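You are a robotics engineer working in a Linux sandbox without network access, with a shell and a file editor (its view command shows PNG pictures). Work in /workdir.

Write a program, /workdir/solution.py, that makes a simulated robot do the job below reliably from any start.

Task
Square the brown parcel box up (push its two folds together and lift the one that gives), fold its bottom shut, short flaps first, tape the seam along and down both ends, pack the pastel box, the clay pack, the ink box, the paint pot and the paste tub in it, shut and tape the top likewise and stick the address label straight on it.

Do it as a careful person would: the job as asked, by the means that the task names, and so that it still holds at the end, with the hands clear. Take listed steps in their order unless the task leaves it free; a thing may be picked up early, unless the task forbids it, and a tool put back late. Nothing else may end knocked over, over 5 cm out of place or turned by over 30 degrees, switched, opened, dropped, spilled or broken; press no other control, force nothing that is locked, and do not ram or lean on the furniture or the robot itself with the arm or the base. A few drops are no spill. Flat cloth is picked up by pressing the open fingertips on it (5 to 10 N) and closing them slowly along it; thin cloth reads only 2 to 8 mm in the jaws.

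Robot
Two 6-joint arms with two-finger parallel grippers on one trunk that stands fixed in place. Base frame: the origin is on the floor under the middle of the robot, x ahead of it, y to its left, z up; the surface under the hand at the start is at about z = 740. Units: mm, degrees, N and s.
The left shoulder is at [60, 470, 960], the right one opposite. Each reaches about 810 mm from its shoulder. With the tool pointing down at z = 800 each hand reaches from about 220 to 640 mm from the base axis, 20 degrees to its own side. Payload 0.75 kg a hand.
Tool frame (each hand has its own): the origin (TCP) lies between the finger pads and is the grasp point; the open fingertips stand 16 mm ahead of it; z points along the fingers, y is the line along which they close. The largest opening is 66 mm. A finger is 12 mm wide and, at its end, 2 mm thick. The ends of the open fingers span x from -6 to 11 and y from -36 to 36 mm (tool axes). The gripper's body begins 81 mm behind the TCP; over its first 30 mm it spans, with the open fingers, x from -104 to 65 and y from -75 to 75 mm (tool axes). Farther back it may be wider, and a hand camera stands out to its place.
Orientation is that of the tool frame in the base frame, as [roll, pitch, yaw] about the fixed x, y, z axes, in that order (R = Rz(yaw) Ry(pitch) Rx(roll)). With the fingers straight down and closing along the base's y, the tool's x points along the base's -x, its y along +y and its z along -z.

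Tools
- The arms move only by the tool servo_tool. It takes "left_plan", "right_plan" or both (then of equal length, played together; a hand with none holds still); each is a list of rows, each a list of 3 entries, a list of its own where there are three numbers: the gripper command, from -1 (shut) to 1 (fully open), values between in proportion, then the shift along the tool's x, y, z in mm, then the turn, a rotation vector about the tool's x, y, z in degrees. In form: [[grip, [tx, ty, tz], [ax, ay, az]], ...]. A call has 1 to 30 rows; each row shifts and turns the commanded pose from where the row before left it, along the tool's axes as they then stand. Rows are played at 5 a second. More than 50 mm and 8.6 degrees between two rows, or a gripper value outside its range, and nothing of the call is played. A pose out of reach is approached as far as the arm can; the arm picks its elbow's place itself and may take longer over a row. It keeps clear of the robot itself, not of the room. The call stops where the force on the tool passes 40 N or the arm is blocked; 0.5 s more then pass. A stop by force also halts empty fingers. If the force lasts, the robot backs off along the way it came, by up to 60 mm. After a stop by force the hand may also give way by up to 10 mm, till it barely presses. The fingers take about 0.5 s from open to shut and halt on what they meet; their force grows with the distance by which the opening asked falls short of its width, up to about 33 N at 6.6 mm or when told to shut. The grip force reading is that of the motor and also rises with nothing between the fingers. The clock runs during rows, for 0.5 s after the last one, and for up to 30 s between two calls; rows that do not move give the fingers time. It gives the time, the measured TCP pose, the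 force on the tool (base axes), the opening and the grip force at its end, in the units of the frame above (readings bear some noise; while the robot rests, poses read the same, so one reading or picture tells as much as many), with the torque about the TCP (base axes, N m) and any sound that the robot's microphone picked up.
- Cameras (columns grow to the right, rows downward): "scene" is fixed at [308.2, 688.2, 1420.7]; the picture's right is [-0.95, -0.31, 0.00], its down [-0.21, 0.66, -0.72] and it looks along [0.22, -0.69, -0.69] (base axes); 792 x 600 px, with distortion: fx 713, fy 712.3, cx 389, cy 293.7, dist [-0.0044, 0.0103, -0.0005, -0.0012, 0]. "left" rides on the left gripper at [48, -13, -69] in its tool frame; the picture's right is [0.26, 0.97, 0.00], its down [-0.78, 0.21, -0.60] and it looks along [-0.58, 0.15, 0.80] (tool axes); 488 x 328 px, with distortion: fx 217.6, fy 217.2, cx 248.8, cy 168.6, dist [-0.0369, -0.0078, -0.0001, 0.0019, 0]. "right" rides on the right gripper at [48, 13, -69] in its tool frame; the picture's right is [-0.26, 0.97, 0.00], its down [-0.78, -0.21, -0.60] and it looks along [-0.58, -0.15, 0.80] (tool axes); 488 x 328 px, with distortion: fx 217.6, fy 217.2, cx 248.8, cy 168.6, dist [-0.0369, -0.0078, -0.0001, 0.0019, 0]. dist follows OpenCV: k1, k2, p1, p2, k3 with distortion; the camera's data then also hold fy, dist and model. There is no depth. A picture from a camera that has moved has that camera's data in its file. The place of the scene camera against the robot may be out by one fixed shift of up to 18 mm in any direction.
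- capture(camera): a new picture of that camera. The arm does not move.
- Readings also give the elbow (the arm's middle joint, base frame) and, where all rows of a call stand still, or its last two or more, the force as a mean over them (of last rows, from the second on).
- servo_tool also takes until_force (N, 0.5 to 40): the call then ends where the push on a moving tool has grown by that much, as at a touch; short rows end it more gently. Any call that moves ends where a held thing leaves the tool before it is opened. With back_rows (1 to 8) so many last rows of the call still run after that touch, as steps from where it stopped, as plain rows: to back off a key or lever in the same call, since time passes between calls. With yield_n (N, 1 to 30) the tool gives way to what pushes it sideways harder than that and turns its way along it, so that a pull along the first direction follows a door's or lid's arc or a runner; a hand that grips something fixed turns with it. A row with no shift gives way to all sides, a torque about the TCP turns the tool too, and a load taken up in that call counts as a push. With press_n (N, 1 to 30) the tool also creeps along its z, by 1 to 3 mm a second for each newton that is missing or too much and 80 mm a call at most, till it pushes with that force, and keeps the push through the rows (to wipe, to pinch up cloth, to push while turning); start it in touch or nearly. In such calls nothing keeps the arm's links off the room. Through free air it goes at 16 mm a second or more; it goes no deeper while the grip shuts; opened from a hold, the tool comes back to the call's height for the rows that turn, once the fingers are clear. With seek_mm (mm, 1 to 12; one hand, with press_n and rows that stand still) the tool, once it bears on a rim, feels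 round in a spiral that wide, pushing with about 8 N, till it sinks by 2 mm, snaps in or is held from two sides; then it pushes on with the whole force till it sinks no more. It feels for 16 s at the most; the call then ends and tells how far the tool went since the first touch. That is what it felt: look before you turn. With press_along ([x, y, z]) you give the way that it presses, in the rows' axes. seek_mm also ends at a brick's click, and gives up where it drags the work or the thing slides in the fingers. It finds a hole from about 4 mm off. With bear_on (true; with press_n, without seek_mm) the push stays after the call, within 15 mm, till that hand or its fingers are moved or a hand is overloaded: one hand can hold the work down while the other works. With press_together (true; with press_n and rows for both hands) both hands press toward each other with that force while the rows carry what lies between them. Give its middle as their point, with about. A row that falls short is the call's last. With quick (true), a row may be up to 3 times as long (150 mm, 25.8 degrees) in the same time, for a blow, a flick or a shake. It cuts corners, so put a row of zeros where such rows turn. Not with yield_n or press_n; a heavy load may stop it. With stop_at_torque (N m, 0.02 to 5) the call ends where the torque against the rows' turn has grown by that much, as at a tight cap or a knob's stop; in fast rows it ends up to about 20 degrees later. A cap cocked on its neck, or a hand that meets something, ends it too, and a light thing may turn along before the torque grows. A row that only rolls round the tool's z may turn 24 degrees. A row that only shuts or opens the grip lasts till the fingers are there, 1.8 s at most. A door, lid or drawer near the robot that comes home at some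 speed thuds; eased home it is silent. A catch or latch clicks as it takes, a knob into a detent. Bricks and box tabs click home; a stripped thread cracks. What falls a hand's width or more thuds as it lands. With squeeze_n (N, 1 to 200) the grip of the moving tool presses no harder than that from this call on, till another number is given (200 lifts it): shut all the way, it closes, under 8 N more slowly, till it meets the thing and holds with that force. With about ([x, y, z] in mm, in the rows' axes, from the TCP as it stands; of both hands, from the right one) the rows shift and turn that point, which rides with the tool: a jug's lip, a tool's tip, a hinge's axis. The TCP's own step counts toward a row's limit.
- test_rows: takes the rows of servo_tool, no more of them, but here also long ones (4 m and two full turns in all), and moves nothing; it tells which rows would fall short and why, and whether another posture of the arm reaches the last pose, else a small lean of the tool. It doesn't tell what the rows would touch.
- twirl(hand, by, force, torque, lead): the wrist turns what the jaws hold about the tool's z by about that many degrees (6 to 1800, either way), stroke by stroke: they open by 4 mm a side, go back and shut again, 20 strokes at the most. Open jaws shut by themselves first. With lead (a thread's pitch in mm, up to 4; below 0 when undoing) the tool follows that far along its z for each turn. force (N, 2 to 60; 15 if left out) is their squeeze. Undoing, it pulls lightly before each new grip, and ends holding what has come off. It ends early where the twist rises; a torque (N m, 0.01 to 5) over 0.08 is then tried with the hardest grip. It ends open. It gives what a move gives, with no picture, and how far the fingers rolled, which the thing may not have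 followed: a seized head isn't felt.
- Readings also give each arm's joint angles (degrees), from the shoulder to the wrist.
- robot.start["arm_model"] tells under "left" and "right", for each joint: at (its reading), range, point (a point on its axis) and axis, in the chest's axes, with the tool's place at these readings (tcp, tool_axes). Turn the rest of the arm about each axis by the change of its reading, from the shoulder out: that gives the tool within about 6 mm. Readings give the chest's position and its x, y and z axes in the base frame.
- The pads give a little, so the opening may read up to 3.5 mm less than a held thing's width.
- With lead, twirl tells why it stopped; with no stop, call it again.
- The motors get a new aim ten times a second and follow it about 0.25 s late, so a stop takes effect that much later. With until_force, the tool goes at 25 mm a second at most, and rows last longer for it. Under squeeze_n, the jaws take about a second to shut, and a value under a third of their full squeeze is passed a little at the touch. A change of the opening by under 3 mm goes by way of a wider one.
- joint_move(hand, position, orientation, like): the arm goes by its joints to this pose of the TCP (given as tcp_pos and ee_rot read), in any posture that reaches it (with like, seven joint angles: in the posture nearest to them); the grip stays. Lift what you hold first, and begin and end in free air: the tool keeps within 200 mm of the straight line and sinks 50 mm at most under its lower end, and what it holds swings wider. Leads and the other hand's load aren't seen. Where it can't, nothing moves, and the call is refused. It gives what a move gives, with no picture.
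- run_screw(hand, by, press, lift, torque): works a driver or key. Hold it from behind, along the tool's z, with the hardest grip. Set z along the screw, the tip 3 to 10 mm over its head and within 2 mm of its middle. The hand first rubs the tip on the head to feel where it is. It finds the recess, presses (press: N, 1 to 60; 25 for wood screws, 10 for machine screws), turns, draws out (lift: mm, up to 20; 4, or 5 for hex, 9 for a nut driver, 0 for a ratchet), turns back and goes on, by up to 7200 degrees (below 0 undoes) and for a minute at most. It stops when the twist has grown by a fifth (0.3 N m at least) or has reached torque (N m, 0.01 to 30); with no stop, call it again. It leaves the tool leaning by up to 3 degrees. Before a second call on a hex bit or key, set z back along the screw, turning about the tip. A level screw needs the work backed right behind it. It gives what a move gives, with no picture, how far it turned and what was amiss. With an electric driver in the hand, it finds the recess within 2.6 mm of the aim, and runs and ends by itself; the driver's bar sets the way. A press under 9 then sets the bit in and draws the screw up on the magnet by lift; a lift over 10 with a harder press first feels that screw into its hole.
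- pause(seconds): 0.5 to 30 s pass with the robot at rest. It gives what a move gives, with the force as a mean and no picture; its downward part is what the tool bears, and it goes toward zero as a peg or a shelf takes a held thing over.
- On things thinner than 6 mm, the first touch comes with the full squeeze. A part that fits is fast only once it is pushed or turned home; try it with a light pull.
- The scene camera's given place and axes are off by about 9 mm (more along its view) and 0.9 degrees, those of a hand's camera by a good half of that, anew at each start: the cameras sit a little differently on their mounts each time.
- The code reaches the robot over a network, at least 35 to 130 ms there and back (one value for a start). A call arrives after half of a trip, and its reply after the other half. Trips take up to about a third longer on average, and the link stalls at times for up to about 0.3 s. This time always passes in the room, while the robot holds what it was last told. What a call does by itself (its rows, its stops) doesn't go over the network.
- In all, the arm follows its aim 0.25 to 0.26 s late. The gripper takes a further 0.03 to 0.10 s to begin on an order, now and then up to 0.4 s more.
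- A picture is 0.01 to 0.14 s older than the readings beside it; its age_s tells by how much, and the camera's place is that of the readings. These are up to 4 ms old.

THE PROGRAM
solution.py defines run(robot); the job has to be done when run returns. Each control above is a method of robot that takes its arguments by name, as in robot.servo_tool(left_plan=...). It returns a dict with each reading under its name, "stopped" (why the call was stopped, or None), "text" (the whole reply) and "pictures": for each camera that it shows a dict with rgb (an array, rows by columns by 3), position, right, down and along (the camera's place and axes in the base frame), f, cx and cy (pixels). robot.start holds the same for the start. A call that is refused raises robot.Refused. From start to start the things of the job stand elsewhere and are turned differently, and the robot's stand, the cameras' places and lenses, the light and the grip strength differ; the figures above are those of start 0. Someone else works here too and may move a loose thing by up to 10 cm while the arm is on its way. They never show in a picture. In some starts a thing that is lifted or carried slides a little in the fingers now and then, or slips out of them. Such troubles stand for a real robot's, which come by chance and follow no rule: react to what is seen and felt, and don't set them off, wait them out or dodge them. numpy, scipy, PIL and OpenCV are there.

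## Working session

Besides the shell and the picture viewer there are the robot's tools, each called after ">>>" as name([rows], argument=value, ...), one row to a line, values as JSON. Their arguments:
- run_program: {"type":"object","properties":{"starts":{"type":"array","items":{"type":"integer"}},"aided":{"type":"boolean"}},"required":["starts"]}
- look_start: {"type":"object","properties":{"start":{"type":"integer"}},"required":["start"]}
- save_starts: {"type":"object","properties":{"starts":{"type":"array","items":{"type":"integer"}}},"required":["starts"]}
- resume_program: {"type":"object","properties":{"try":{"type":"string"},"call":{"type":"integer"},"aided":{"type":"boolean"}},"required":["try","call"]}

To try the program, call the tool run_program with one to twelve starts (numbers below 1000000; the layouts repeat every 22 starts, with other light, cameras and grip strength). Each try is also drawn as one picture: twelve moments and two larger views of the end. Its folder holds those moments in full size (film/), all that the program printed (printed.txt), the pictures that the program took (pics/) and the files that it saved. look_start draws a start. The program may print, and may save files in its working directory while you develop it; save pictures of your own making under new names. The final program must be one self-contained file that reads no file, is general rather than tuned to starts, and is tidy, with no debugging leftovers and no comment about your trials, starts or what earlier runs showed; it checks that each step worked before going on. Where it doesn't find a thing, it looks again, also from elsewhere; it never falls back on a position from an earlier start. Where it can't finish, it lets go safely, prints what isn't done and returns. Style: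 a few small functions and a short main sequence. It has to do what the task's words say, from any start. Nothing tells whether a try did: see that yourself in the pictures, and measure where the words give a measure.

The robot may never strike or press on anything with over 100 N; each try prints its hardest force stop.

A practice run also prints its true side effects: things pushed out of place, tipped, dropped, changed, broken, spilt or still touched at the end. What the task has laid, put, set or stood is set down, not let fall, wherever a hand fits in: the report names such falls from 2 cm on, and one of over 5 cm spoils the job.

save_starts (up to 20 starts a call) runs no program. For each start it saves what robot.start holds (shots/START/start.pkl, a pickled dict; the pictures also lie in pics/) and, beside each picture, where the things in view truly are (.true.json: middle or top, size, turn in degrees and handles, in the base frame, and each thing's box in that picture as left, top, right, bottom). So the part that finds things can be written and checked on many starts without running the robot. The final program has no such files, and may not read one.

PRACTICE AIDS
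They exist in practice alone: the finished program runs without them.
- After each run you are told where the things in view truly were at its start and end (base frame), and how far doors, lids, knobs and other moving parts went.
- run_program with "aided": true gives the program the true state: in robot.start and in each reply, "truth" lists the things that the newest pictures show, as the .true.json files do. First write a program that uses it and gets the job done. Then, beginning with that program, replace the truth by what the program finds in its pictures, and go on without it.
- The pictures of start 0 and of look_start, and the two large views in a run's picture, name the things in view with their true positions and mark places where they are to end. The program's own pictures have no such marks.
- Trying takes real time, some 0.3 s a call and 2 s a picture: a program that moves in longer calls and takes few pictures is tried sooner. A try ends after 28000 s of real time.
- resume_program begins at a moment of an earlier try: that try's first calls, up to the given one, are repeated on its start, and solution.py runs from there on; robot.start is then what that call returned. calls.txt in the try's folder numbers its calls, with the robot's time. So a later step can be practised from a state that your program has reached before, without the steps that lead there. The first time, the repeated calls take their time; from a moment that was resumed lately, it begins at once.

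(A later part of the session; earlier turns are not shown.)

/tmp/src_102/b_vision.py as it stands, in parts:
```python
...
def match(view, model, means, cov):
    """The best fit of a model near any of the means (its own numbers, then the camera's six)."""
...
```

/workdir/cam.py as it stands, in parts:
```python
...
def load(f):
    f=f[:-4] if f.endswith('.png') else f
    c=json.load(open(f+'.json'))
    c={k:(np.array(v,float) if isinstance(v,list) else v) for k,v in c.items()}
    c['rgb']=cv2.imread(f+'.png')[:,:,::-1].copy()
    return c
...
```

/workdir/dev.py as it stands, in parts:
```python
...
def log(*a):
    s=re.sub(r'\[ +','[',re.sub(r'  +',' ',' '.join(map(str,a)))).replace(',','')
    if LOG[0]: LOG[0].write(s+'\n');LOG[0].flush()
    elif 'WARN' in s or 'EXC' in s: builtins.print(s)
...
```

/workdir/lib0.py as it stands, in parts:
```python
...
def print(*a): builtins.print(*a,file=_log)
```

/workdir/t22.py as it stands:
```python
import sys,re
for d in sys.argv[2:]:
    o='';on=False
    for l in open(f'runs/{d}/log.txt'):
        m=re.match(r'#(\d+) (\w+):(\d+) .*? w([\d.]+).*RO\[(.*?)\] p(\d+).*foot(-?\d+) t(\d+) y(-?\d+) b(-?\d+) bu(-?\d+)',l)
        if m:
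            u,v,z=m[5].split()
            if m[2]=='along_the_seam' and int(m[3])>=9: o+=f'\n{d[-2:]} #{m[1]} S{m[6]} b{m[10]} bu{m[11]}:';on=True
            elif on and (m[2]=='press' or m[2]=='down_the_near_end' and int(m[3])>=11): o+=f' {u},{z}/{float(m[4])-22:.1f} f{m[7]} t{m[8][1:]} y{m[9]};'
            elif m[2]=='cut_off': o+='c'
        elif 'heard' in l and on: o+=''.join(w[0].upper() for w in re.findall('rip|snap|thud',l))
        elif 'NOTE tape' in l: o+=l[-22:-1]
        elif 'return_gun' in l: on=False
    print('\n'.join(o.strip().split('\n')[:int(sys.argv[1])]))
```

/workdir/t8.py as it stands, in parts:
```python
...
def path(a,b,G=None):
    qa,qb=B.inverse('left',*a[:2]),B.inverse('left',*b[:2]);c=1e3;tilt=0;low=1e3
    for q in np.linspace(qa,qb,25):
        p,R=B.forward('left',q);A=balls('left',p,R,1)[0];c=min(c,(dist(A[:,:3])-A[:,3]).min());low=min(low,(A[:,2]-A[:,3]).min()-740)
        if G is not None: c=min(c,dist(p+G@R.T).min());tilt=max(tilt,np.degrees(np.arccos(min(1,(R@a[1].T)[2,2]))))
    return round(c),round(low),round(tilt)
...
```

```bash
cd /workdir; python3 t22.py 2 $(ls runs | grep 102_ | grep -E "51|61|77|91") 2>&1 | sed -E 's/ f-?[0-9]+//g' | cut -c1-560; python3 t22.py 2 $(ls runs | grep 102_ | grep -vE "51|61|77|91") 2>&1 | sed -E 's/ f-?[0-9]+//g' | cut -c1-230; grep -h "NOTE tape" runs/102_start{51,61,91}/log.txt | cut -c1-120
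```

```text
51 #171 S21 b-1 bu2: -129,5/-0.2 t0 y2; -135,10/-0.2 t1 y2; -138,1/-0.2 t1 y2; -136,-9/-0.2 t1 y2; -125,-13/-0.2 t1 y2; -120,-15/-0.2 t2 y0; -116,-16/0.3 t3 y-2; -115,-21/1.4 t3 y-2; -124,-32/1.5 t1 y0; -124,-33/1.9 t1 y0; -127,-44/1.9 t9 y2; -127,-19/1.9 t0 y1; -127,-18/1.7 t0 y2; -125,-15/1.7 t1 y1; -125,-27/1.7 t1 y1; -125,-36/1.7 t0 y1; -125,-43/1.7 t0 y1; -124,-25/1.8 t2 y0; -123,-21/1.9 t1 y1; -123,-21/2.4 t1 y1; -126,-28/2.4 t0 y3; -125,-32/2.4 t0 y3; -125,-42/2.4 t0 y3;cccSccc7. -1. 22.] [[] [68]]
51 #257 S21 b-0 bu8: -126,3/-0.5 t0 y2; -133,11/-0.5 t0 y2; -136,2/-0.5 t1 y2; -134,-8/-0.5 t0 y2; -124,-13/-0.5 t0 y2; -114,-16/-0.2 t1 y-0; -109,-16/1.3 t2 y-2; -117,-26/1.7 t1 y-0; -121,-30/1.7 t0 y2; -120,-31/1.7 t0 y2; -120,-41/1.7 t0 y2; -119,-22/1.7 t0 y1; -118,-20/2.0 t0 y2; -119,-22/2.4 t0 y3; -121,-28/2.4 t9 y4; -120,-33/2.5 t9 y4; -121,-42/2.5 t8 y3; -119,-24/2.5 t9 y2; -119,-22/2.5 t9 y2; -119,-21/2.0 t9 y2; -116,-20/2.0 t0 y2; -116,-33/2.0 t0 y2; -116,-44/2.0 t0 y2;cccSccc7. -0. 21.] [[] [68]]
61 #172 S24 b-1 bu1: -133,5/-0.4 t2 y4; -138,11/-0.4 t2 y3; -141,1/-0.4 t2 y3; -138,-9/-0.4 t1 y3; -127,-12/-0.4 t1 y3; -123,-11/-0.4 t3 y0; -121,-16/-0.2 t3 y-1; -120,-20/0.1 t3 y-1; -120,-26/0.6 t3 y-1; -122,-37/1.1 t2 y-1; -126,-44/1.0 t1 y0; -124,-16/1.0 t2 y-1; -125,-15/1.1 t2 y0; -125,-18/1.1 t2 y0; -125,-25/1.1 t2 y0; -125,-33/1.1 t2 y0; -125,-41/1.1 t2 y0; -125,-23/1.1 t2 y-1; -125,-20/1.2 t2 y0; -125,-19/1.2 t2 y0; -125,-23/1.2 t2 y0; -124,-33/1.2 t2 y0; -124,-41/1.2 t2 y0;cccSccc61. 1. 20.] [[] [60]]
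61 #258 S24 b1 bu6: -132,5/-0.3 t1 y4; -137,10/-0.3 t2 y3; -139,1/-0.3 t2 y2; -137,-8/-0.4 t2 y2; -125,-13/-0.4 t2 y2; -117,-10/-0.3 t3 y-0; -113,-16/0.5 t3 y-3; -115,-24/0.6 t2 y-2; -116,-27/0.6 t2 y-1; -116,-31/0.6 t2 y-1; -116,-41/0.6 t2 y-1; -115,-23/0.9 t3 y-2; -118,-22/1.0 t2 y-1; -118,-21/1.0 t2 y-0; -118,-21/1.0 t2 y-0; -118,-31/1.0 t2 y-0; -118,-39/1.0 t1 y-0; -118,-25/1.0 t2 y-0; -117,-21/1.1 t2 y-0; -117,-20/1.1 t2 y-0; -117,-21/1.1 t2 y-0; -117,-32/1.1 t2 y-0; -117,-41/1.1 t2 y1;cccSccc58. 1. 21.] [[] [60]]
77 #170 S24 b2 bu2: -126,4/-0.2 t3 y6; -131,9/-0.2 t3 y5; -133,1/-0.2 t3 y5; -133,-9/-0.2 t3 y5; -127,-14/-0.2 t3 y6;R -123,-14/0.5 t3 y5; -124,-18/0.7 t0 y5; -125,-20/0.8 t0 y5; -124,-25/1.3 t9 y5; -127,-36/1.3 t7 y5; -127,-39/1.3 t7 y5; -127,-22/1.3 t7 y5; -128,-21/1.4 t6 y11; -128,-22/1.4 t6 y11; -128,-25/1.4 t6 y12; -128,-33/1.4 t6 y12;R -128,-43/1.4 t6 y12;ccSccc 45. 15.] [[60] [40]]
77 #449 S23 b2 bu1: -125,7/0.1 t2 y6; -129,13/0.1 t2 y6; -129,3/0.1 t2 y5; -130,-5/0.1 t2 y6; -126,-11/0.1 t2 y6;R -118,-12/1.0 t3 y3; -120,-18/2.2 t2 y3; -124,-17/2.5 t2 y1; -126,-22/2.5 t1 y1; -126,-29/2.5 t0 y2;R -126,-37/2.4 t0 y2;cccSccc 41. 20.] [[88] [88]]
91 #237 S21 b0 bu6: -131,5/-0.3 t1 y1; -137,12/-0.3 t2 y1; -138,2/-0.3 t3 y1; -136,-5/-0.3 t3 y1; -126,-13/-0.3 t2 y2; -121,-10/0.3 t3 y0; -121,-16/0.8 t3 y0; -123,-20/1.2 t3 y0; -126,-25/1.6 t2 y1; -129,-33/1.6 t1 y2; -129,-37/1.6 t1 y2; -128,-19/1.8 t2 y1; -129,-20/1.9 t2 y2; -129,-17/1.8 t2 y3; -129,-20/2.3 t2 y2; -133,-33/2.3 t0 y4; -132,-40/2.3 t1 y4; -131,-18/1.9 t1 y3; -129,-14/1.9 t2 y3; -129,-14/1.9 t2 y3; -129,-26/1.9 t2 y3; -128,-33/2.0 t2 y3; -129,-40/2.0 t2 y3;cccSccc58. 0. 19.] [[] [64]]
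91 #323 S22 b-0 bu12: -131,7/0.1 t1 y2; -139,13/0.1 t2 y2; -139,2/0.1 t3 y1; -136,-7/0.1 t2 y1; -127,-9/0.1 t2 y1; -119,-7/0.1 t3 y-1; -117,-16/0.0 t3 y-2; -114,-17/0.5 t4 y-4; -113,-27/0.8 t4 y-5; -116,-34/0.8 t3 y-4; -116,-40/0.9 t3 y-4; -115,-20/1.1 t4 y-5; -117,-18/1.2 t4 y-4; -117,-19/1.2 t3 y-4; -118,-21/1.2 t3 y-3; -118,-30/1.2 t3 y-3; -117,-40/1.2 t3 y-3; -117,-19/1.2 t4 y-4; -117,-18/1.2 t3 y-3; -117,-18/1.2 t3 y-3; -117,-21/1.2 t3 y-3; -117,-31/1.2 t3 y-3; -117,-40/1.2 t3 y-3;cccSccc
85 #172 S33 b-0 bu-0: -128,6/-0.3 t2 y1; -132,11/-0.3 t2 y1; -135,1/-0.2 t3 y1; -134,-7/-0.3 t3 y1; -130,-14/-0.3 t3 y2;R -129,-12/-0.2 t4 y-0; -129,-14/-0.2 t4 y-0; -129,-18/-0.2 t4 y-0; -129,-26/-0.2 t3 y-0;R -129,-34/-0.2 t3 y-
85 #500 S32 b-0 bu-2: -127,1/-0.4 t1 y1; -130,7/-0.4 t0 y1; -131,-2/-0.4 t1 y1; -132,-7/-0.4 t0 y1; -127,-13/-0.4 t1 y1;R -124,-11/-0.3 t1 y-1; -123,-13/0.0 t1 y-2; -124,-18/0.1 t1 y-3; -123,-26/0.2 t1 y-5; -122,-32/0.3 t1 y-7; -1
87 #231 S31 b-0 bu-0: -126,9/-0.3 t3 y3; -133,14/-0.3 t3 y3; -135,5/-0.3 t3 y3; -134,-6/-0.3 t2 y3; -133,-12/-0.3 t3 y3; -132,-9/-0.3 t4 y2;R -130,-10/-0.3 t4 y1; -130,-15/-0.3 t4 y1; -130,-22/-0.3 t4 y1; -130,-31/-0.3 t4 y1;R -13
87 #510 S32 b1 bu1: -128,7/-0.1 t2 y4; -133,15/-0.1 t2 y4; -134,4/-0.1 t2 y3; -132,-4/-0.1 t2 y3; -130,-9/-0.1 t2 y4;R -128,-8/0.0 t3 y2;R -129,-12/0.0 t2 y2; -129,-14/0.0 t2 y2; -128,-24/0.0 t2 y2; -128,-31/0.0 t2 y2;R -128,-36/0
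90 #170 S30 b-1 bu-2: -128,4/-0.3 t2 y2; -134,10/-0.3 t2 y2; -134,1/-0.3 t2 y1; -134,-9/-0.3 t2 y1; -131,-11/-0.3 t2 y2; -129,-10/-0.1 t3 y-0;R -128,-16/0.0 t3 y-0; -129,-17/0.0 t3 y-0; -128,-21/-0.1 t3 y-1; -128,-31/-0.1 t3 y-1;R
90 #438 S31 b0 bu-7: -127,8/-0.4 t0 y-4; -133,15/-0.4 t0 y-4; -134,6/-0.4 t1 y-4; -133,-4/-0.4 t1 y-4; -130,-9/-0.4 t1 y-3;R -129,-6/0.0 t1 y-3;R -128,-10/0.2 t9 y-3; -126,-17/0.3 t7 y-2; -125,-22/0.3 t7 y-1;R -124,-30/0.5 t7 y-1;
92 #175 S33 b1 bu-8: -129,6/-0.5 t4 y4; -138,12/-0.5 t4 y4; -139,3/-0.5 t4 y3; -137,-10/-0.5 t4 y3; -135,-16/-0.5 t4 y4; -134,-13/-0.5 t5 y2; -134,-17/-0.5 t5 y3;R -134,-20/-0.5 t4 y3; -134,-27/-0.5 t4 y2; -134,-36/-0.5 t4 y2; -13
93 #193 S24 b0 bu3: -128,-2/-0.1 t1 y1; -128,5/-0.1 t0 y1; -130,-4/-0.1 t1 y1; -131,-7/-0.1 t1 y1; -130,-12/-0.1 t1 y2;R -128,-9/0.3 t2 y1; -128,-11/0.6 t1 y0; -128,-14/0.9 t0 y-1; -128,-23/1.3 t9 y-1; -129,-31/1.5 t8 y-1;R -130,-
93 #469 S24 b1 bu3: -126,-4/-0.2 t7 y-3; -127,1/-0.2 t8 y-3; -129,-8/-0.2 t8 y-2; -129,-7/-0.2 t8 y-2; -128,-10/-0.2 t9 y-2;R -116,-8/1.4 t1 y-10; -117,-13/3.0 t0 y-16; -117,-16/3.8 t7 y-20; -117,-20/4.4 t7 y-22; -115,-23/4.8 t6 y
94 #175 S21 b-0 bu3: -127,11/-0.1 t2 y5; -132,17/-0.1 t2 y4; -134,8/-0.1 t2 y4; -134,-1/-0.1 t2 y4; -133,-13/-0.1 t3 y5; -131,-10/-0.1 t3 y5; -131,-13/0.2 t3 y4;R -128,-18/1.1 t3 y4; -132,-24/1.5 t0 y4; -135,-30/1.5 t9 y4; -135,-3
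96 #220 S33 b-0 bu-1: -128,0/0.0 t9 y-1; -133,4/0.0 t9 y-1; -134,-6/0.0 t0 y-1; -134,-7/0.0 t9 y-1; -130,-16/0.0 t0 y-0;R -128,-12/0.0 t1 y-2; -128,-13/0.0 t1 y-2;R -127,-16/0.1 t1 y-2; -128,-22/0.1 t0 y-2; -128,-34/0.1 t1 y-2; -1
96 #558 S32 b-0 bu-3: -128,2/0.0 t9 y1; -129,8/0.0 t9 y1; -130,-1/0.0 t9 y1; -130,-5/0.0 t9 y1; -129,-12/0.0 t0 y1;R -128,-9/0.1 t0 y-0; -128,-12/0.1 t0 y-0;R -128,-14/0.1 t0 y-0; -128,-24/0.0 t0 y-0;R -126,-31/0.0 t0 y-0;SR -126,
97 #172 S32 b0 bu-5: -127,7/-0.2 t3 y3; -134,14/-0.2 t3 y3; -135,4/-0.2 t4 y3; -135,-4/-0.2 t4 y3; -131,-13/-0.2 t4 y4;R -130,-12/-0.2 t5 y3; -129,-14/-0.2 t4 y3; -130,-15/-0.2 t4 y3; -130,-26/-0.2 t4 y3;R -129,-33/-0.2 t4 y3; -12
97 #474 S32 b2 bu-3: -132,10/-0.3 t3 y5; -141,15/-0.3 t3 y5; -140,5/-0.3 t3 y5; -137,-5/-0.3 t3 y5; -128,-9/-0.3 t3 y5; -126,-7/-0.3 t3 y4; -126,-12/-0.3 t3 y4;R -126,-14/-0.3 t3 y4; -125,-24/-0.3 t3 y4; -125,-29/-0.3 t4 y4;RSR -1
 NOTE tape [57. 56. 58. 56. 55. 57. 56. 56. 56. 58. 57. -1. 22.] [[] [68]]
 NOTE tape [58. 57. 59. 56. 58. 59. 55. 55. 55. 57. 57. -0. 21.] [[] [68]]
 NOTE tape [59. 58. 59. 59. 58. 56. 56. 56. 57. 57. 59. -0. 21.] [[88] [68]]
 NOTE tape [58. 58. 57. 58. 58. 57. 57. 56. 57. 57. 57. -1. 22.] [[16] [68]]
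 NOTE tape [61. 58. 59. 58. 58. 58. 56. 58. 58. 57. 61. 1. 20.] [[] [60]]
 NOTE tape [61. 60. 59. 57. 60. 59. 57. 57. 58. 59. 58. 1. 21.] [[] [60]]
 NOTE tape [64. 62. 58. 58. 57. 58. 57. 57. 57. 58. 60. 1. 19.] [[] [64]]
 NOTE tape [60. 59. 60. 59. 59. 58. 57. 56. 57. 58. 59. 3. 20.] [[] [60]]
 NOTE tape [58. 57. 57. 57. 56. 57. 56. 55. 57. 58. 58. 0. 19.] [[] [64]]
 NOTE tape [58. 60. 57. 57. 58. 59. 57. 56. 55. 56. 57. 1. 23.] [[] [64]]
 NOTE tape [58. 57. 57. 58. 58. 57. 57. 56. 55. 56. 57. 1. 22.] [[] [64]]
```

```bash
cd /workdir && grep "fit LABEL" runs/102_start77/log.txt | head -8 | cut -c1-110; awk '/== fold_top/{f=1} f' runs/102_start92/log.txt | grep -v "fit\|TEXT" | cut -c1-200 | sed -E 's/ \| box\[([0-9 -]*)\] / |/' | head -34; grep -B5 -A8 "held thing left" runs/102_start94/log.txt | cut -c1-170 | head -24; cat > /tmp/m.py <<'E'
import sys
sys.path.insert(0,'/workdir')
from dev import *
F=[sorted(glob.glob('runs/102_start77/ov/*_LABEL.jpg'))[k] for k in (0,1)]
ims=[cv2.imread(f) for f in F]
P=sorted(glob.glob('runs/102_start94/ov/*.pkl'))[-3:-1]
ims+=[cv2.imdecode(pickle.load(open(f,'rb'))['pic']['rgb'],1) for f in P]
print(F,P,pickle.load(open(P[0],'rb'))['T']['red tape gun'])
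cv2.imwrite('v/m85.png',np.vstack([np.hstack(ims[:2]),np.hstack(ims[2:])]))
E
NOMALLOC=1 python3 /tmp/m.py
```

```text
 fit LABEL #500 right NO q0.23 n21 s0 x[669.1 -276.4 -0.8] err[-9.9 -96.4 -0.8] 0.1s
 fit LABEL #503 right NO q0.13 n29 s-2 x[573. -219.6 43.1] err[-106. -39.6 43.1] 0.1s
 fit LABEL #500 right NO q0.23 n21 s0 x[669.1 -276.4 -0.8] err[-9.9 -96.4 -0.8] 0.1s
 fit LABEL #506 right NO q0.19 n34 s-1 x[597.4 -183.8 0.6] err[-81.6 -3.8 0.6] 0.1s
 fit LABEL #503 right NO q0.13 n29 s-2 x[573. -219.6 43.1] err[-106. -39.6 43.1] 0.1s
 fit LABEL #500 right NO q0.23 n21 s0 x[669.1 -276.4 -0.8] err[-9.9 -96.4 -0.8] 0.1s
 fit LABEL #518 right NO q0.24 n21 s1 x[669.2 -276.8 -0.8] err[-9.8 -96.8 -0.8] 0.1s
 fit LABEL #521 right NO q0.09 n22 s-2 x[668.1 -339.5 -16. ] err[-10.9 -159.5 -16. ] 0.1s
== fold_top #406 real 1165
#407 fold_short_flaps:9 t766 l:[259 9 959] e[-1 1 -7] F[-1 5 0] w0.1 r:[526 -131 942] e[2 1 1] F[-8 -4 -2] w0.1 |y-30 t90 lw89 rb90
#408 fold_short_flaps:10 t767 l:[289 -3 872] e[3 2 -4] F[1 -1 1] w0.1 r:[522 -122 878] e[1 3 2] F[1 0 2] w0.1 |y-30 t90 lb90 lw89 rb90
#409 fold_short_flaps:12 t772 l:[360 -41 823] e[6 2 7] F[3 -4 7] w0.1 r:[460 -93 819] e[7 -7 3] F[8 4 2] w0.1 |y-33 t90 bt-6 lb90 lt107 lw89 rb90 rt109
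#410 fold_short_flaps:15 t773 r:[450 -101 907] e[-1 3 1] F[6 4 -2] w0.1 |y-33 t90 bb90 lb90 lt107 lw89 rt57
#411 fold_long_flaps:18 t775 r:[420 -84 895] e[0 3 4] F[-5 -5 0] w65.8 |y-33 t90 bb90 lb90 lt107 lw89 rt57
#412 fold_long_flaps:19 t776 r:[421 -88 890] e[2 0 -1] F[-4 -4 -1] w65.8 |y-33 t90 bb90 lb90 lt107 lw89 rt57
#413 fold_long_flaps:19 t777 r:[419 -88 890] e[0 0 -1] F[4 5 0] w65.8 |y-33 t90 bb90 lb90 lt107 lw89 rt57
 WARN fold_long_flaps:20 {'arms': (0 12)}
#414 fold_long_flaps:20 t780 r:[409 -80 808] e[8 -3 5] F[-2 -4 13] w65.8 |y-33 t90 bb90 fb90 lb90 lt107 lw89 rt110
#415 fold_long_flaps:23 t782 l:[236 26 928] e[0 2 -2] F[1 -5 -2] w0.1 |y-33 t90 bb90 fb90 lt95 rb90 rt110
#416 fold_long_flaps:24 t784 l:[331 76 895] e[1 2 -3] F[0 0 2] w53.0 |y-33 t90 bb90 fb90 lt95 rb90 rt110
#417 fold_long_flaps:25 t785 l:[389 45 871] e[3 4 -1] F[-1 3 1] w53.0 |y-33 t90 bb90 fb90 lt95 rb90 rt110
#418 pinch_flap:1 t786 l:[389 44 870] e[3 2 -2] F[-4 5 3] w2.8 |y-33 t90 bb90 fb90 lt95 rb90 rt110
#419 fold_long_flaps:27 t790 l:[374 19 856] e[5 8 -2] F[-5 16 21] w2.5 |y-33 t90 bb90 fb90 ft53 lt95 lw89 rt110
#420 fold_long_flaps:28 t791 r:[403 -78 812] e[-2 1 -1] F[-1 -1 -5] w3.8 |y-33 t90 bb90 fb90 ft52 lt88 lw89 rt86
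#421 fold_long_flaps:29 t793 r:[412 -88 936] e[1 2 0] F[0 0 -2] w3.6 |y-33 t90 bb90 fb90 ft52 lb90 lt88 lw89 rt86
#422 fold_long_flaps:30 t795 l:[373 16 854] e[6 7 -1] F[-1 7 20] w2.9 r:[369 -155 886] e[-1 6 3] F[1 1 2] w0.1 |y-33 t90 fb90 ft58 lb90 lt88 lw89 rt87
#423 fold_long_flaps:32 t799 r:[415 -97 840] e[-6 7 10] F[-15 -14 23] w0.1 l:[374 16 852] e[7 7 -2] F[0 6 21] w2.6 |y-32 t90 bb90 bt90 ft59 lt90 lw89 rt90
#424 fold_long_flaps:34 t800 l:[376 20 858] e[7 8 0] F[0 0 1] w2.5 |y-31 t90 bb90 bt90 ft49 lt90 lw89 rt90
#425 fold_long_flaps:35 t802 l:[376 19 857] e[7 7 -1] F[1 -2 -2] w16.7 |y-31 t90 bb90 bt90 ft41 lt90 lw89 rt90
#426 fold_long_flaps:36 t806 l:[401 -6 886] e[2 4 -4] F[1 0 1] w49.6 |y-31 t90 bb90 bt90 ft32 lt90 rb90 rt90 rw89
 #427 stopped in row 12 (left hand): the force on the tool passed its limit at 43 N (the readings are from after the stop); the commanded pose is now the measured one
 AFRESH left clock: 809.4/left_tcp_pos: [387.6 -32.8 860.0]/left_ee_rot: [-163.6 24.5 160.8]/left_contact_force: [-2.6 2.2 3.5]/left_wrist_torque: [0.02 -0.13 0.01]/left_width: 49.6/left_finger_force:
 AFRESH right clock: 809.4/left_tcp_pos: [387.6 -32.8 860.0]/left_ee_rot: [-163.6 24.5 160.8]/left_contact_force: [-2.6 2.2 3.5]/left_wrist_torque: [0.02 -0.13 0.01]/left_width: 49.6/left_finger_force
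#427 fold_long_flaps:37 t809 l:[393 -35 846] e[0 0 0] F[-3 2 4] w49.6 |y-31 t90 bb90 bt90 ft90 lt90 lw89 rt90
 PRINT Letting go to look again: stopped in row 12 (left hand): the force on the tool passed its limit at 43 N (the readings are from after the stop); the commanded pose is now the measured one.
#428 release:1 t811 r:[417 -90 845] e[-1 6 5] F[-2 -1 0] w19.4 |y-29 t90 bb90 bt88 ft89 lt90 lw89 rt90
#429 release:2 t812 r:[419 -112 867] e[3 2 3] F[4 4 -2] w20.1 |y-29 t90 bt80 fb90 ft89 lb90 lt90 lw89 rt90
#430 let_go:9 t814 r:[418 -115 1015] e[3 -1 3] F[0 0 -2] w20.1 |y-29 t90 bt79 fb90 ft89 lb90 lt90 lw89 rt90
#431 release:1 t815 l:[393 -37 857] e[0 -2 11] F[-1 1 2] w66.0 |y-30 t90 bt67 fb90 ft77 lb90 lt89 lw89 rt89
#432 release:2 t816 l:[391 -25 880] e[6 -2 8] F[4 -5 -2] w65.7 |y-30 t90 bt52 fb90 ft50 lb90 lt88 lw89 rt88
#433 let_go:9 t818 l:[388 -24 1021] e[3 0 10] F[1 -1 -1] w65.7 |y-30 t90 bb90 bt52 ft50 lt88 lw89 rt88
#434 look:2 t823 l:[367 89 979] e[7 -2 8] F[4 -2 -3] w65.7 r:[360 -225 970] e[0 1 0] F[5 0 -2] w65.8 |y-30 t90 bt52 ft50 lb90 lt88 lw89 rt88
#429 take_gun:12 t775 r:[446 -438 748] e[0 5 -1] F[-4 0 2] w65.8 | box[451 0 787] y-31 t90 bt90 ft90 lb90 lt90 lw89 rt90
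#430 take_gun:13 t776 r:[448 -443 749] e[2 1 1] F[4 0 -3] w65.8 | box[451 0 787] y-31 t90 bt90 ft90 lb90 lt90 lw89 rt90
#431 take_gun:13 t777 r:[445 -443 748] e[-1 1 0] F[4 1 -4] w65.8 | box[451 0 787] y-31 t90 bt90 ft90 lb90 lt90 lw89 rt90
#432 take_gun:14 t778 r:[445 -443 749] e[-1 1 1] F[4 1 0] w21.7 | box[451 0 787] y-31 t90 bt90 ft90 lb90 lt90 lw89 rt90
#433 take_gun:18 t782 r:[525 -453 936] e[0 -1 0] F[-5 1 -1] w4.3 | box[451 0 787] y-31 t90 bt90 fb90 ft90 lb90 lt90 lw89 rt90
 #434 stopped in row 1 (right hand): the held thing left the tool; the commanded pose is now the measured one
 AFRESH left clock: 783.0/left_tcp_pos: [384.3 -38.6 853.5]/left_ee_rot: [-176.3 24.5 155.5]/left_contact_force: [-1.1 0.2 5.2]/left_wrist_torque: [0.1 0.08 0.02]/left_wi
 AFRESH right clock: 783.0/left_tcp_pos: [384.3 -38.6 853.5]/left_ee_rot: [-176.3 24.5 155.5]/left_contact_force: [-1.1 0.2 5.2]/left_wrist_torque: [0.1 0.08 0.02]/left_w
 TEXT [('left_joint angles' [61.2 42.7 0.0 67.9 -15.1 48.3 43.9]) ('right_joint angles' [2.3 18.5 0.0 85.8 -2.0 68.3 -169.2])]
#434 take_gun:19 t783 r:[526 -453 935] e[0 0 0] F[2 0 0] w0.0 | box[451 0 787] y-31 t90 bt90 fb90 ft90 lb90 lt90 lw89 rt90
 PRINT Letting go to look again: stopped in row 1 (right hand): the held thing left the tool; the commanded pose is now the measured one.
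#435 release:1 t784 r:[525 -457 936] e[-1 -3 0] F[0 1 -1] w20.0 | box[451 0 787] y-31 t90 bt90 fb90 ft89 lb90 lt90 lw89 rt90
#436 release:2 t785 r:[521 -456 969] e[-3 -3 3] F[1 0 -3] w20.0 | box[451 0 787] y-31 t90 bt90 fb90 ft89 lb90 lt90 lw89 rt90
#437 let_go:9 t787 r:[523 -459 1014] e[-2 -2 4] F[6 1 1] w20.0 | box[451 0 787] y-31 t90 bt89 fb90 ft89 lb90 lt90 lw89 rt90
#438 look:2 t793 r:[483 -435 977] e[-3 -1 2] F[5 0 0] w65.5 | box[452 0 787] y-31 t90 bt88 fb90 ft88 lb90 lt90 lw89 rt90
#439 look:2 t797 r:[456 -433 963] e[-4 -1 1] F[4 0 -1] w65.5 | box[452 0 787] y-31 t90 bt88 fb90 ft87 lb90 lt90 lw89 rt90
 fit GUN #441 right NO q0.18 n32 s-1 x[387.2 -508.1 1.1] err[-109.8 -73.1 7.1] 0.1s
#442 look:2 t805 r:[415 -403 948] e[0 -2 1] F[0 0 1] w65.5 | box[452 -1 787] y-31 t90 bt87 fb90 ft86 lb90 lt90 lw89 rt90
#443 look:2 t808 r:[419 -388 978] e[1 -2 2] F[0 0 0] w65.5 | box[452 -1 787] y-31 t90 bt87 fb90 ft86 lb90 lt90 lw89 rt90
['runs/102_start77/ov/500_LABEL.jpg', 'runs/102_start77/ov/503_LABEL.jpg'] ['runs/102_start94/ov/469.pkl', 'runs/102_start94/ov/473.pkl'] {'name': 'red tape gun', 'centre': [497.0, -435.0, 769.0], 'size': [307.0, 125.0, 58.0], 'yaw': -6.0, 'tilt': 0, 'foot_top_z': [740.0, 798.0], 'handles': [[402.0, -442.0, 769.0]]}
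```

View /workdir/v/m85.png

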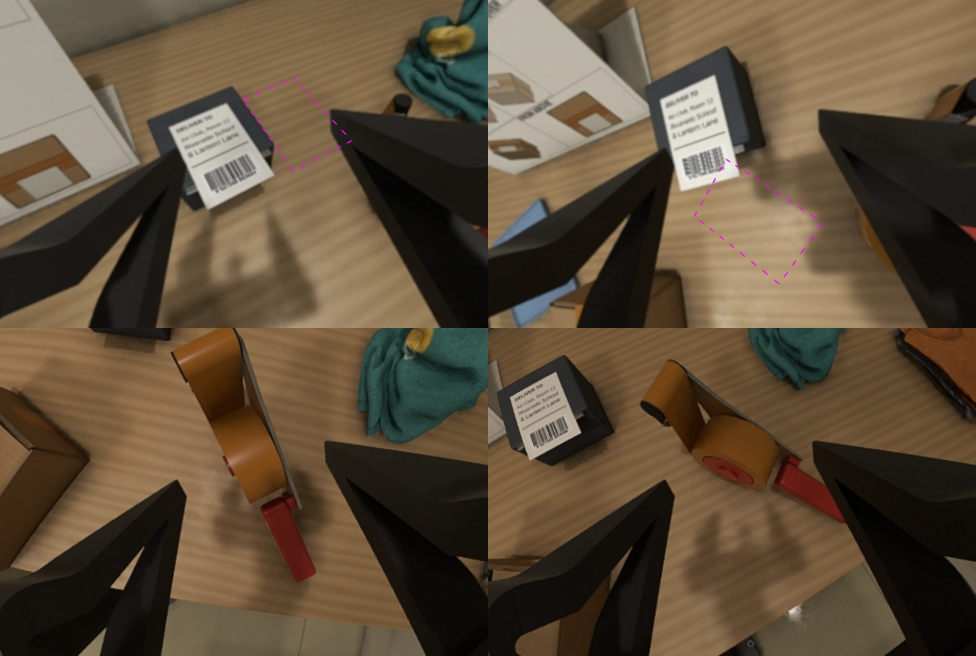

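```bash
cd /workdir && cat > t23.py <<'E'
import sys,re,glob
for d in sorted(sum((glob.glob('runs/'+a) for a in sys.argv[2:]),[])):
    o='';k=99
    for l in open(f'{d}/log.txt'):
        m=re.match(r'#(\d+) (\w+):(\d+) .*? w([\d.]+).*RO\[(.*?)\] p(\d+).*gun\[(.*?)\] foot(-?\d+) t(\d+) y(-?\d+) b(-?\d+) bu(-?\d+)',l)
        if m:
            u,v,z=map(int,m[5].split());gu,gv,gz=map(int,m[7].split());bu=int(m[12]);f=int(m[8])
            if m[2]=='on_the_flaps' and u<-62 and k>20: o+=f'\n{d[7]}_{d[-2:]} S{m[6]}:';k=0
            k+=1
            if k<=11 and k not in(5,): o+=f' {u-bu},{z}|{gu-bu},{gz},{f};' if k in(3,4,7,8,9) else f' {u-bu};'
        elif 'heard' in l and k<11: o+=''.join(w[0].upper() for w in re.findall('rip|snap|thud',l))
        elif 'NOTE tape' in l: o+=' FAIL' if '[[] ' in l else ' ok'
    print('\n'.join(o.strip().split('\n')[:int(sys.argv[1])]))
E
python3 t23.py 1 '102*' '101_start[57]*' 101_start82; grep -h "== tape_bottom\|== turn_over" runs/102_start9[04]/log.txt runs/099*/log.txt | head; nproc
```

```text
1_51 S21: -78;R -98; -134,8|-122,153,-12; -134,4|-224,120,-20; -139; -139,-6|-261,76,-30; -127,-13|-250,68,-37; -123,-12|-247,67,-41; -123; -123; FAIL
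1_58 S24: -80;R -100; -134,7|-115,152,-12; -129,6|-210,123,-19; -138; -137,-8|-251,77,-30; -134,-13|-246,73,-35; -132,-11|-246,72,-37;R -134; -134; ok
1_71 S29: -77;R -97; -133,10|-114,151,-14; -131,9|-214,121,-18; -136; -136,-3|-247,78,-29; -136,-11|-246,72,-37; -135,-7|-247,74,-34;R -135; -135; ok
1_77 S23: -84;R -104; -140,11|-122,154,-10; -137,5|-218,123,-19; -143; -143,-4|-257,81,-27; -132,-11|-247,74,-34; -129,-10|-245,73,-37; -129; -129; FAIL
1_78 S22: -75;R -94; -128,3|-114,153,-11; -125,-1|-211,122,-21; -133; -133,-13|-255,75,-33; -126,-17|-247,70,-39; -123,-16|-245,70,-40;R -123; -123; ok
1_82 S31: -75;R -96; -129,8|-115,154,-10; -125,6|-212,124,-18; -133; -133,-8|-254,78,-30; -125,-14|-245,72,-37; -122,-11|-243,73,-38;R -121; -121; ok
2_51 S21: -82;R -98; -134,7|-122,154,-11; -131,5|-220,123,-19; -140; -138,-9|-262,74,-33; -126,-13|-250,70,-36; -121,-15|-247,64,-44; -117; -116; FAIL
2_61 S24: -81;R -99; -136,7|-121,152,-12; -134,5|-221,122,-19; -142; -139,-9|-259,74,-33; -128,-12|-248,71,-36; -124,-11|-246,71,-38; -122; -120; FAIL
2_77 S24: -79;R -99; -135,6|-118,152,-11; -128,4|-212,124,-18; -135; -135,-9|-253,78,-28; -128,-14|-246,73,-34;R -124,-14|-244,70,-40; -125; -126; ok
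2_85 S33: -76;R -98; -133,7|-114,153,-11; -128,6|-216,122,-17; -135; -134,-7|-250,76,-33; -130,-14|-245,69,-41;R -129,-12|-244,71,-40; -129; -129; ok
2_87 S31: -76;R -99; -131,11|-113,154,-10; -126,9|-209,125,-17; -135; -134,-6|-249,77,-29; -133,-12|-246,73,-35; -131,-9|-246,74,-34;R -129; -130; ok
2_90 S30: -73;R -95; -130,7|-114,151,-13; -125,4|-211,122,-20; -131; -131,-9|-251,75,-31; -128,-11|-246,73,-34; -126,-10|-246,72,-37;R -125; -126; ok
2_91 S21: -85;R -102; -138,9|-120,153,-12; -137,5|-218,122,-20; -144; -142,-5|-256,79,-29; -132,-13|-246,71,-37; -127,-10|-243,70,-42; -127; -129; FAIL
2_92 S33: -72;R -91;R -122,7|-106,156,-8; -121,6|-208,127,-14; -131; -129,-10|-249,78,-29; -127,-16|-246,73,-36; -126,-13|-246,74,-34; -126;R -126; ok
2_93 S24: -75;R -99; -139,4|-122,146,-20; -131,-2|-216,109,-28; -133; -134,-7|-249,71,-32; -133,-12|-248,68,-37;R -132,-9|-247,69,-39; -132; -132; ok
2_94 S21: -79;R -101; -133,13|-112,155,-9; -130,11|-211,126,-13; -137; -137,-1|-247,84,-23; -136,-13|-245,73,-36; -134,-10|-244,73,-38; -134;R -131; ok
2_96 S33: -73;R -96; -133,5|-117,149,-15; -127,0|-215,116,-22; -133; -133,-7|-250,79,-26; -129,-16|-246,70,-36;R -128,-12|-247,73,-35; -128;R -127; ok
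2_97 S32: -71;R -94; -126,11|-114,155,-8; -122,7|-212,123,-19; -130; -130,-4|-251,78,-30; -126,-13|-246,70,-39;R -125,-12|-245,70,-39; -124; -125; ok
== tape_bottom #129 real 396
== turn_over #201 real 667
== tape_bottom #133 real 401
== turn_over #211 real 687
2
```

```bash
cd /workdir && cat > t24.py <<'E'
import sys,re,glob,numpy as np
rows=[]
for d in sorted(sum((glob.glob('runs/'+a) for a in sys.argv[1:]),[])):
    r=None;n=0
    for l in open(f'{d}/log.txt'):
        if l.startswith('== tape_'): top=l[8]=='t';n=0
        m=re.match(r'#(\d+) (\w+):(\d+) .*? w([\d.]+).*RO\[(.*?)\] p(\d+).*gun\[(.*?)\] foot(-?\d+) t(\d+) y(-?\d+) b(-?\d+) bu(-?\d+)',l)
        if m:
            u,v,z=map(int,m[5].split());gu,gv,gz=map(int,m[7].split());bu=int(m[12]);w=float(m[4]);f,k=m[2],int(m[3])
            if f=='up_the_far_end' and k==4: r=dict(name=f'{d[7]}_{d[-2:]}{"T" if top else "B"}{n}',S=int(m[6]),w0=w,top=top,rips=0,np=0);n+=1
            if r is None: continue
            if f=='up_the_far_end' and k==16: r['pry']=w-r['w0'];r['far']=u
            if f=='up_the_far_end' and k==20: r['bu0']=bu
            if f=='on_the_flaps': r['w1']=w-r['w0'];r['off']=gu-u;r['ul']=u
            if f=='along_the_seam' and k>8: r['ue']=u;r['ge']=gu-bu
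            if f=='down_the_near_end': r.setdefault('G',[]).append((u,gu-bu));r['bu']=bu
            if f=='press':
                r['np']+=1
                if r['np']==1: rows.append(r)
            if f=='cut_off': r=None
        elif r and 'rip' in l and r['np']>=3: r['rips']+=1
for r in rows: r['gap']=(-242 if r['top'] else -246)-r['G'][2][1]
rows.sort(key=lambda r:r['gap'])
print('; '.join(f"{r['name']} S{r['S']} p{r['pry']:.1f} bu{r['bu0']},{r['bu']} ue{r['ue']} g{r['gap']} {'ok' if r['rips'] else 'NO'}{r['np']}" for r in rows))
g=np.array([r['gap'] for r in rows])
for keys in(['pry'],['S'],['pry','top'],['pry','top','S'],['pry','top','ue'],['pry','top','far'],['pry','top','ue','S','w1','far']):
    A=np.array([[1]+[r[k] for k in keys] for r in rows],float);c=np.linalg.lstsq(A,g,rcond=None)[0];print(keys,c.round(2),(A@c-g).std().round(1))
E
python3 t24.py '102*' '101*'; awk '/== fold_top/{f=1} f' runs/102_start92/log.txt | grep -v "fit\|TEXT\|AFRESH\|release\|let_go\|look\|WARN" | sed -E 's/ \| box\[([0-9 -]*)\] / |/; s/ [bflr]b90//g; s/ [lr]w89//;s/ t90//' | tail -n +26 | cut -c1-150 | grep "spread\|short\|stopped\|pinch\|flaps:37\|flaps:25"
```

```text
1_86T0 S33 p2.0 bu-1,-2 ue-131 g-3 ok6; 1_69B0 S25 p1.7 bu3,-4 ue-132 g-2 ok6; 1_69T0 S25 p1.6 bu4,-1 ue-127 g-2 ok6; 2_93T0 S24 p1.5 bu4,3 ue-138 g-2 NO18; 2_96T0 S32 p0.8 bu-1,-3 ue-133 g-2 ok6; 1_86B0 S33 p1.9 bu1,-5 ue-131 g-1 ok6; 1_89T0 S27 p1.1 bu5,-1 ue-131 g-1 ok6; 1_58T0 S24 p1.6 bu4,2 ue-130 g0 ok6; 2_85T0 S32 p0.5 bu1,-2 ue-133 g0 NO18; 1_71B0 S29 p1.1 bu5,1 ue-132 g1 ok6; 1_78T0 S22 p1.6 bu0,-2 ue-133 g1 ok6; 1_89B0 S26 p1.7 bu6,-4 ue-132 g1 ok6; 2_77T0 S23 p1.8 bu3,1 ue-131 g1 ok6; 2_90T0 S31 p0.9 bu-2,-6 ue-131 g1 ok6; 2_94B0 S21 p1.2 bu7,3 ue-130 g1 ok12; 1_85B0 S32 p1.2 bu4,-3 ue-133 g2 ok12; 2_87T0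 S32 p1.1 bu2,1 ue-130 g2 ok6; 2_93B0 S24 p1.5 bu5,3 ue-136 g2 ok6; 2_87B0 S31 p1.4 bu4,0 ue-131 g3 ok6; 1_58B0 S24 p1.7 bu5,2 ue-132 g4 ok6; 1_71T0 S30 p1.5 bu2,1 ue-132 g4 ok6; 2_85B0 S33 p1.3 bu5,0 ue-133 g4 ok6; 2_90B0 S30 p1.4 bu5,-3 ue-132 g4 ok6; 2_96B0 S33 p1.1 bu3,-1 ue-134 g4 NO18; 2_92B0 S33 p1.0 bu2,-8 ue-130 g5 ok12; 2_97B0 S32 p1.1 bu0,-5 ue-131 g5 ok6; 1_82T0 S31 p1.3 bu0,-1 ue-130 g6 ok6; 1_87B0 S31 p1.6 bu9,3 ue-130 g6 ok6; 1_61T1 S24 p1.5 bu3,2 ue-133 g7 NO12; 1_82B0 S31 p1.4 bu3,-2 ue-131 g7 ok6; 2_77B0 S24 p1.2 bu3,1 ue-133 g7 ok12; 1_61T0 S24 p1.3 bu3,1 ue-131 g8 NO12; 1_78B0 S22 p2.3 bu7,-2 ue-131 g8 ok6; 1_61B0 S24 p1.4 bu6,1 ue-132 g9 NO12; 2_97T0 S32 p1.4 bu0,-3 ue-131 g9 ok6; 1_77B0 S23 p2.2 bu12,7 ue-133 g10 NO12; 1_77B2 S22 p2.2 bu11,8 ue-132 g10 NO12; 2_91B0 S21 p2.3 bu13,6 ue-132 g12 NO18; 1_77B1 S23 p2.2 bu11,7 ue-133 g13 NO12; 1_51B0 S21 p2.2 bu12,2 ue-132 g15 NO12; 2_61B0 S24 p1.7 bu9,1 ue-135 g15 NO18; 1_77B3 S23 p2.1 bu13,10 ue-132 g16 NO12; 2_61B3 S24 p1.7 bu8,7 ue-128 g16 NO18; 2_51B0 S21 p2.1 bu11,1 ue-132 g17 NO18; 2_51B2 S21 p2.1 bu8,8 ue-133 g17 NO18; 2_91B3 S22 p2.0 bu14,12 ue-130 g17 NO18; 2_61B1 S24 p1.4 bu7,6 ue-131 g18 NO18; 1_51B2 S20 p2.1 bu12,8 ue-130 g19 NO12; 2_91B1 S22 p2.3 bu16,12 ue-131 g19 NO18; 2_91B2 S22 p2.1 bu12,12 ue-132 g19 NO18; 1_51B3 S21 p2.1 bu13,9 ue-129 g20 NO12; 2_61B2 S24 p2.2 bu7,7 ue-129 g20 NO18; 1_51B1 S21 p2.7 bu14,9 ue-130 g21 NO12; 2_51B1 S21 p2.0 bu11,8 ue-130 g21 NO18; 2_51B3 S21 p2.4 bu10,9 ue-130 g21 NO18
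['pry'] [-9.67 10.65] 5.6
['S'] [34.81 -1.04] 6.0
['pry', 'top'] [-5.03  8.69 -4.83] 5.3
['pry', 'top', 'S'] [13.03  5.48 -4.86 -0.49] 5.0
['pry', 'top', 'ue'] [79.86  8.2  -5.03  0.64] 5.2
['pry', 'top', 'far'] [-54.86   9.42  -6.79   0.48] 4.9
['pry', 'top', 'ue', 'S', 'w1', 'far'] [40.74  6.64 -6.29  0.54 -0.42 -2.97  0.39] 4.6
#444 fold_short_flaps:9 t846 l:[267 6 972] e[0 -2 5] F[0 4 -1] w0.0 r:[533 -132 943] e[3 1 2] F[-8 -4 -2] w0.1 |y-30 bt52 ft50 lt88 rt88
#445 fold_short_flaps:10 t847 l:[296 -3 877] e[4 1 1] F[0 3 2] w0.0 r:[529 -124 879] e[3 2 3] F[0 0 2] w0.1 |y-30 bt52 ft50 lt88 rt88
 #446 stopped in row 18 (left hand): the force on the tool passed its limit at 40 N (the readings are from after the stop); the commanded pose is now 
#446 fold_short_flaps:12 t851 l:[362 -51 866] e[0 0 0] F[-1 1 2] w0.0 r:[474 -90 853] e[0 0 0] F[-1 -2 3] w0.1 |y-28 bt55 ft49 lt88 rt88
#469 spread_long_flaps:6 t896 l:[419 14 979] e[1 0 4] F[-3 3 0] w0.0 r:[345 -118 976] e[2 -2 2] F[-4 -2 -1] w0.0 |y-30 bt52 ft39 lt87 rt88
#470 spread_long_flaps:71 l:[415 15 978] e[-2 0 3] F[0 0 -2] w0.0 r:[345 -118 974] e[2 -2 -1] F[0 1 -2] w0.0 |y-30 t90 bt52 ft39 lt87 rt88
#475 fold_short_flaps:9 t913 l:[256 5 970] e[-2 -1 3] F[0 4 1] w0.0 r:[523 -133 941] e[1 -1 0] F[-8 -4 -2] w0.0 |y-30 bt52 ft39 lt87 rt88
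#476 fold_short_flaps:10 t915 l:[282 -7 880] e[-2 -1 4] F[0 0 2] w0.0 r:[520 -125 875] e[1 0 -1] F[1 1 2] w0.0 |y-30 bt52 ft39 lt87 rt88
#477 fold_short_flaps:12 t919 l:[353 -50 839] e[2 -6 23] F[0 2 13] w0.0 r:[459 -92 828] e[7 -5 13] F[5 2 6] w0.0 |y-28 bt78 ft41 lt91 rt97
#478 fold_short_flaps:15 t921 r:[449 -105 907] e[0 -1 1] F[6 4 0] w0.0 |y-28 bt82 ft40 lt99 rt89
#483 fold_long_flaps:25 t930 l:[382 40 874] e[-2 0 2] F[-1 2 2] w53.0 |y-29 bt91 ft40 lt98 rt110
#484 pinch_flap:1 t931 l:[383 38 874] e[-1 -2 2] F[-2 4 2] w0.0 |y-29 bt91 ft40 lt98 rt110
#507 spread_long_flaps:6 t975 l:[419 11 979] e[2 -1 3] F[-3 4 -1] w0.1 r:[343 -120 972] e[1 -2 -3] F[-4 -2 -1] w0.2 |y-30 bt52 ft39 lt87 rt88
#508 spread_long_flaps:7 t980 l:[418 12 974] e[1 0 -1] F[1 -1 -2] w0.1 r:[344 -118 973] e[1 0 -2] F[1 0 -2] w0.2 |y-30 bt52 ft39 lt87 rt88
```

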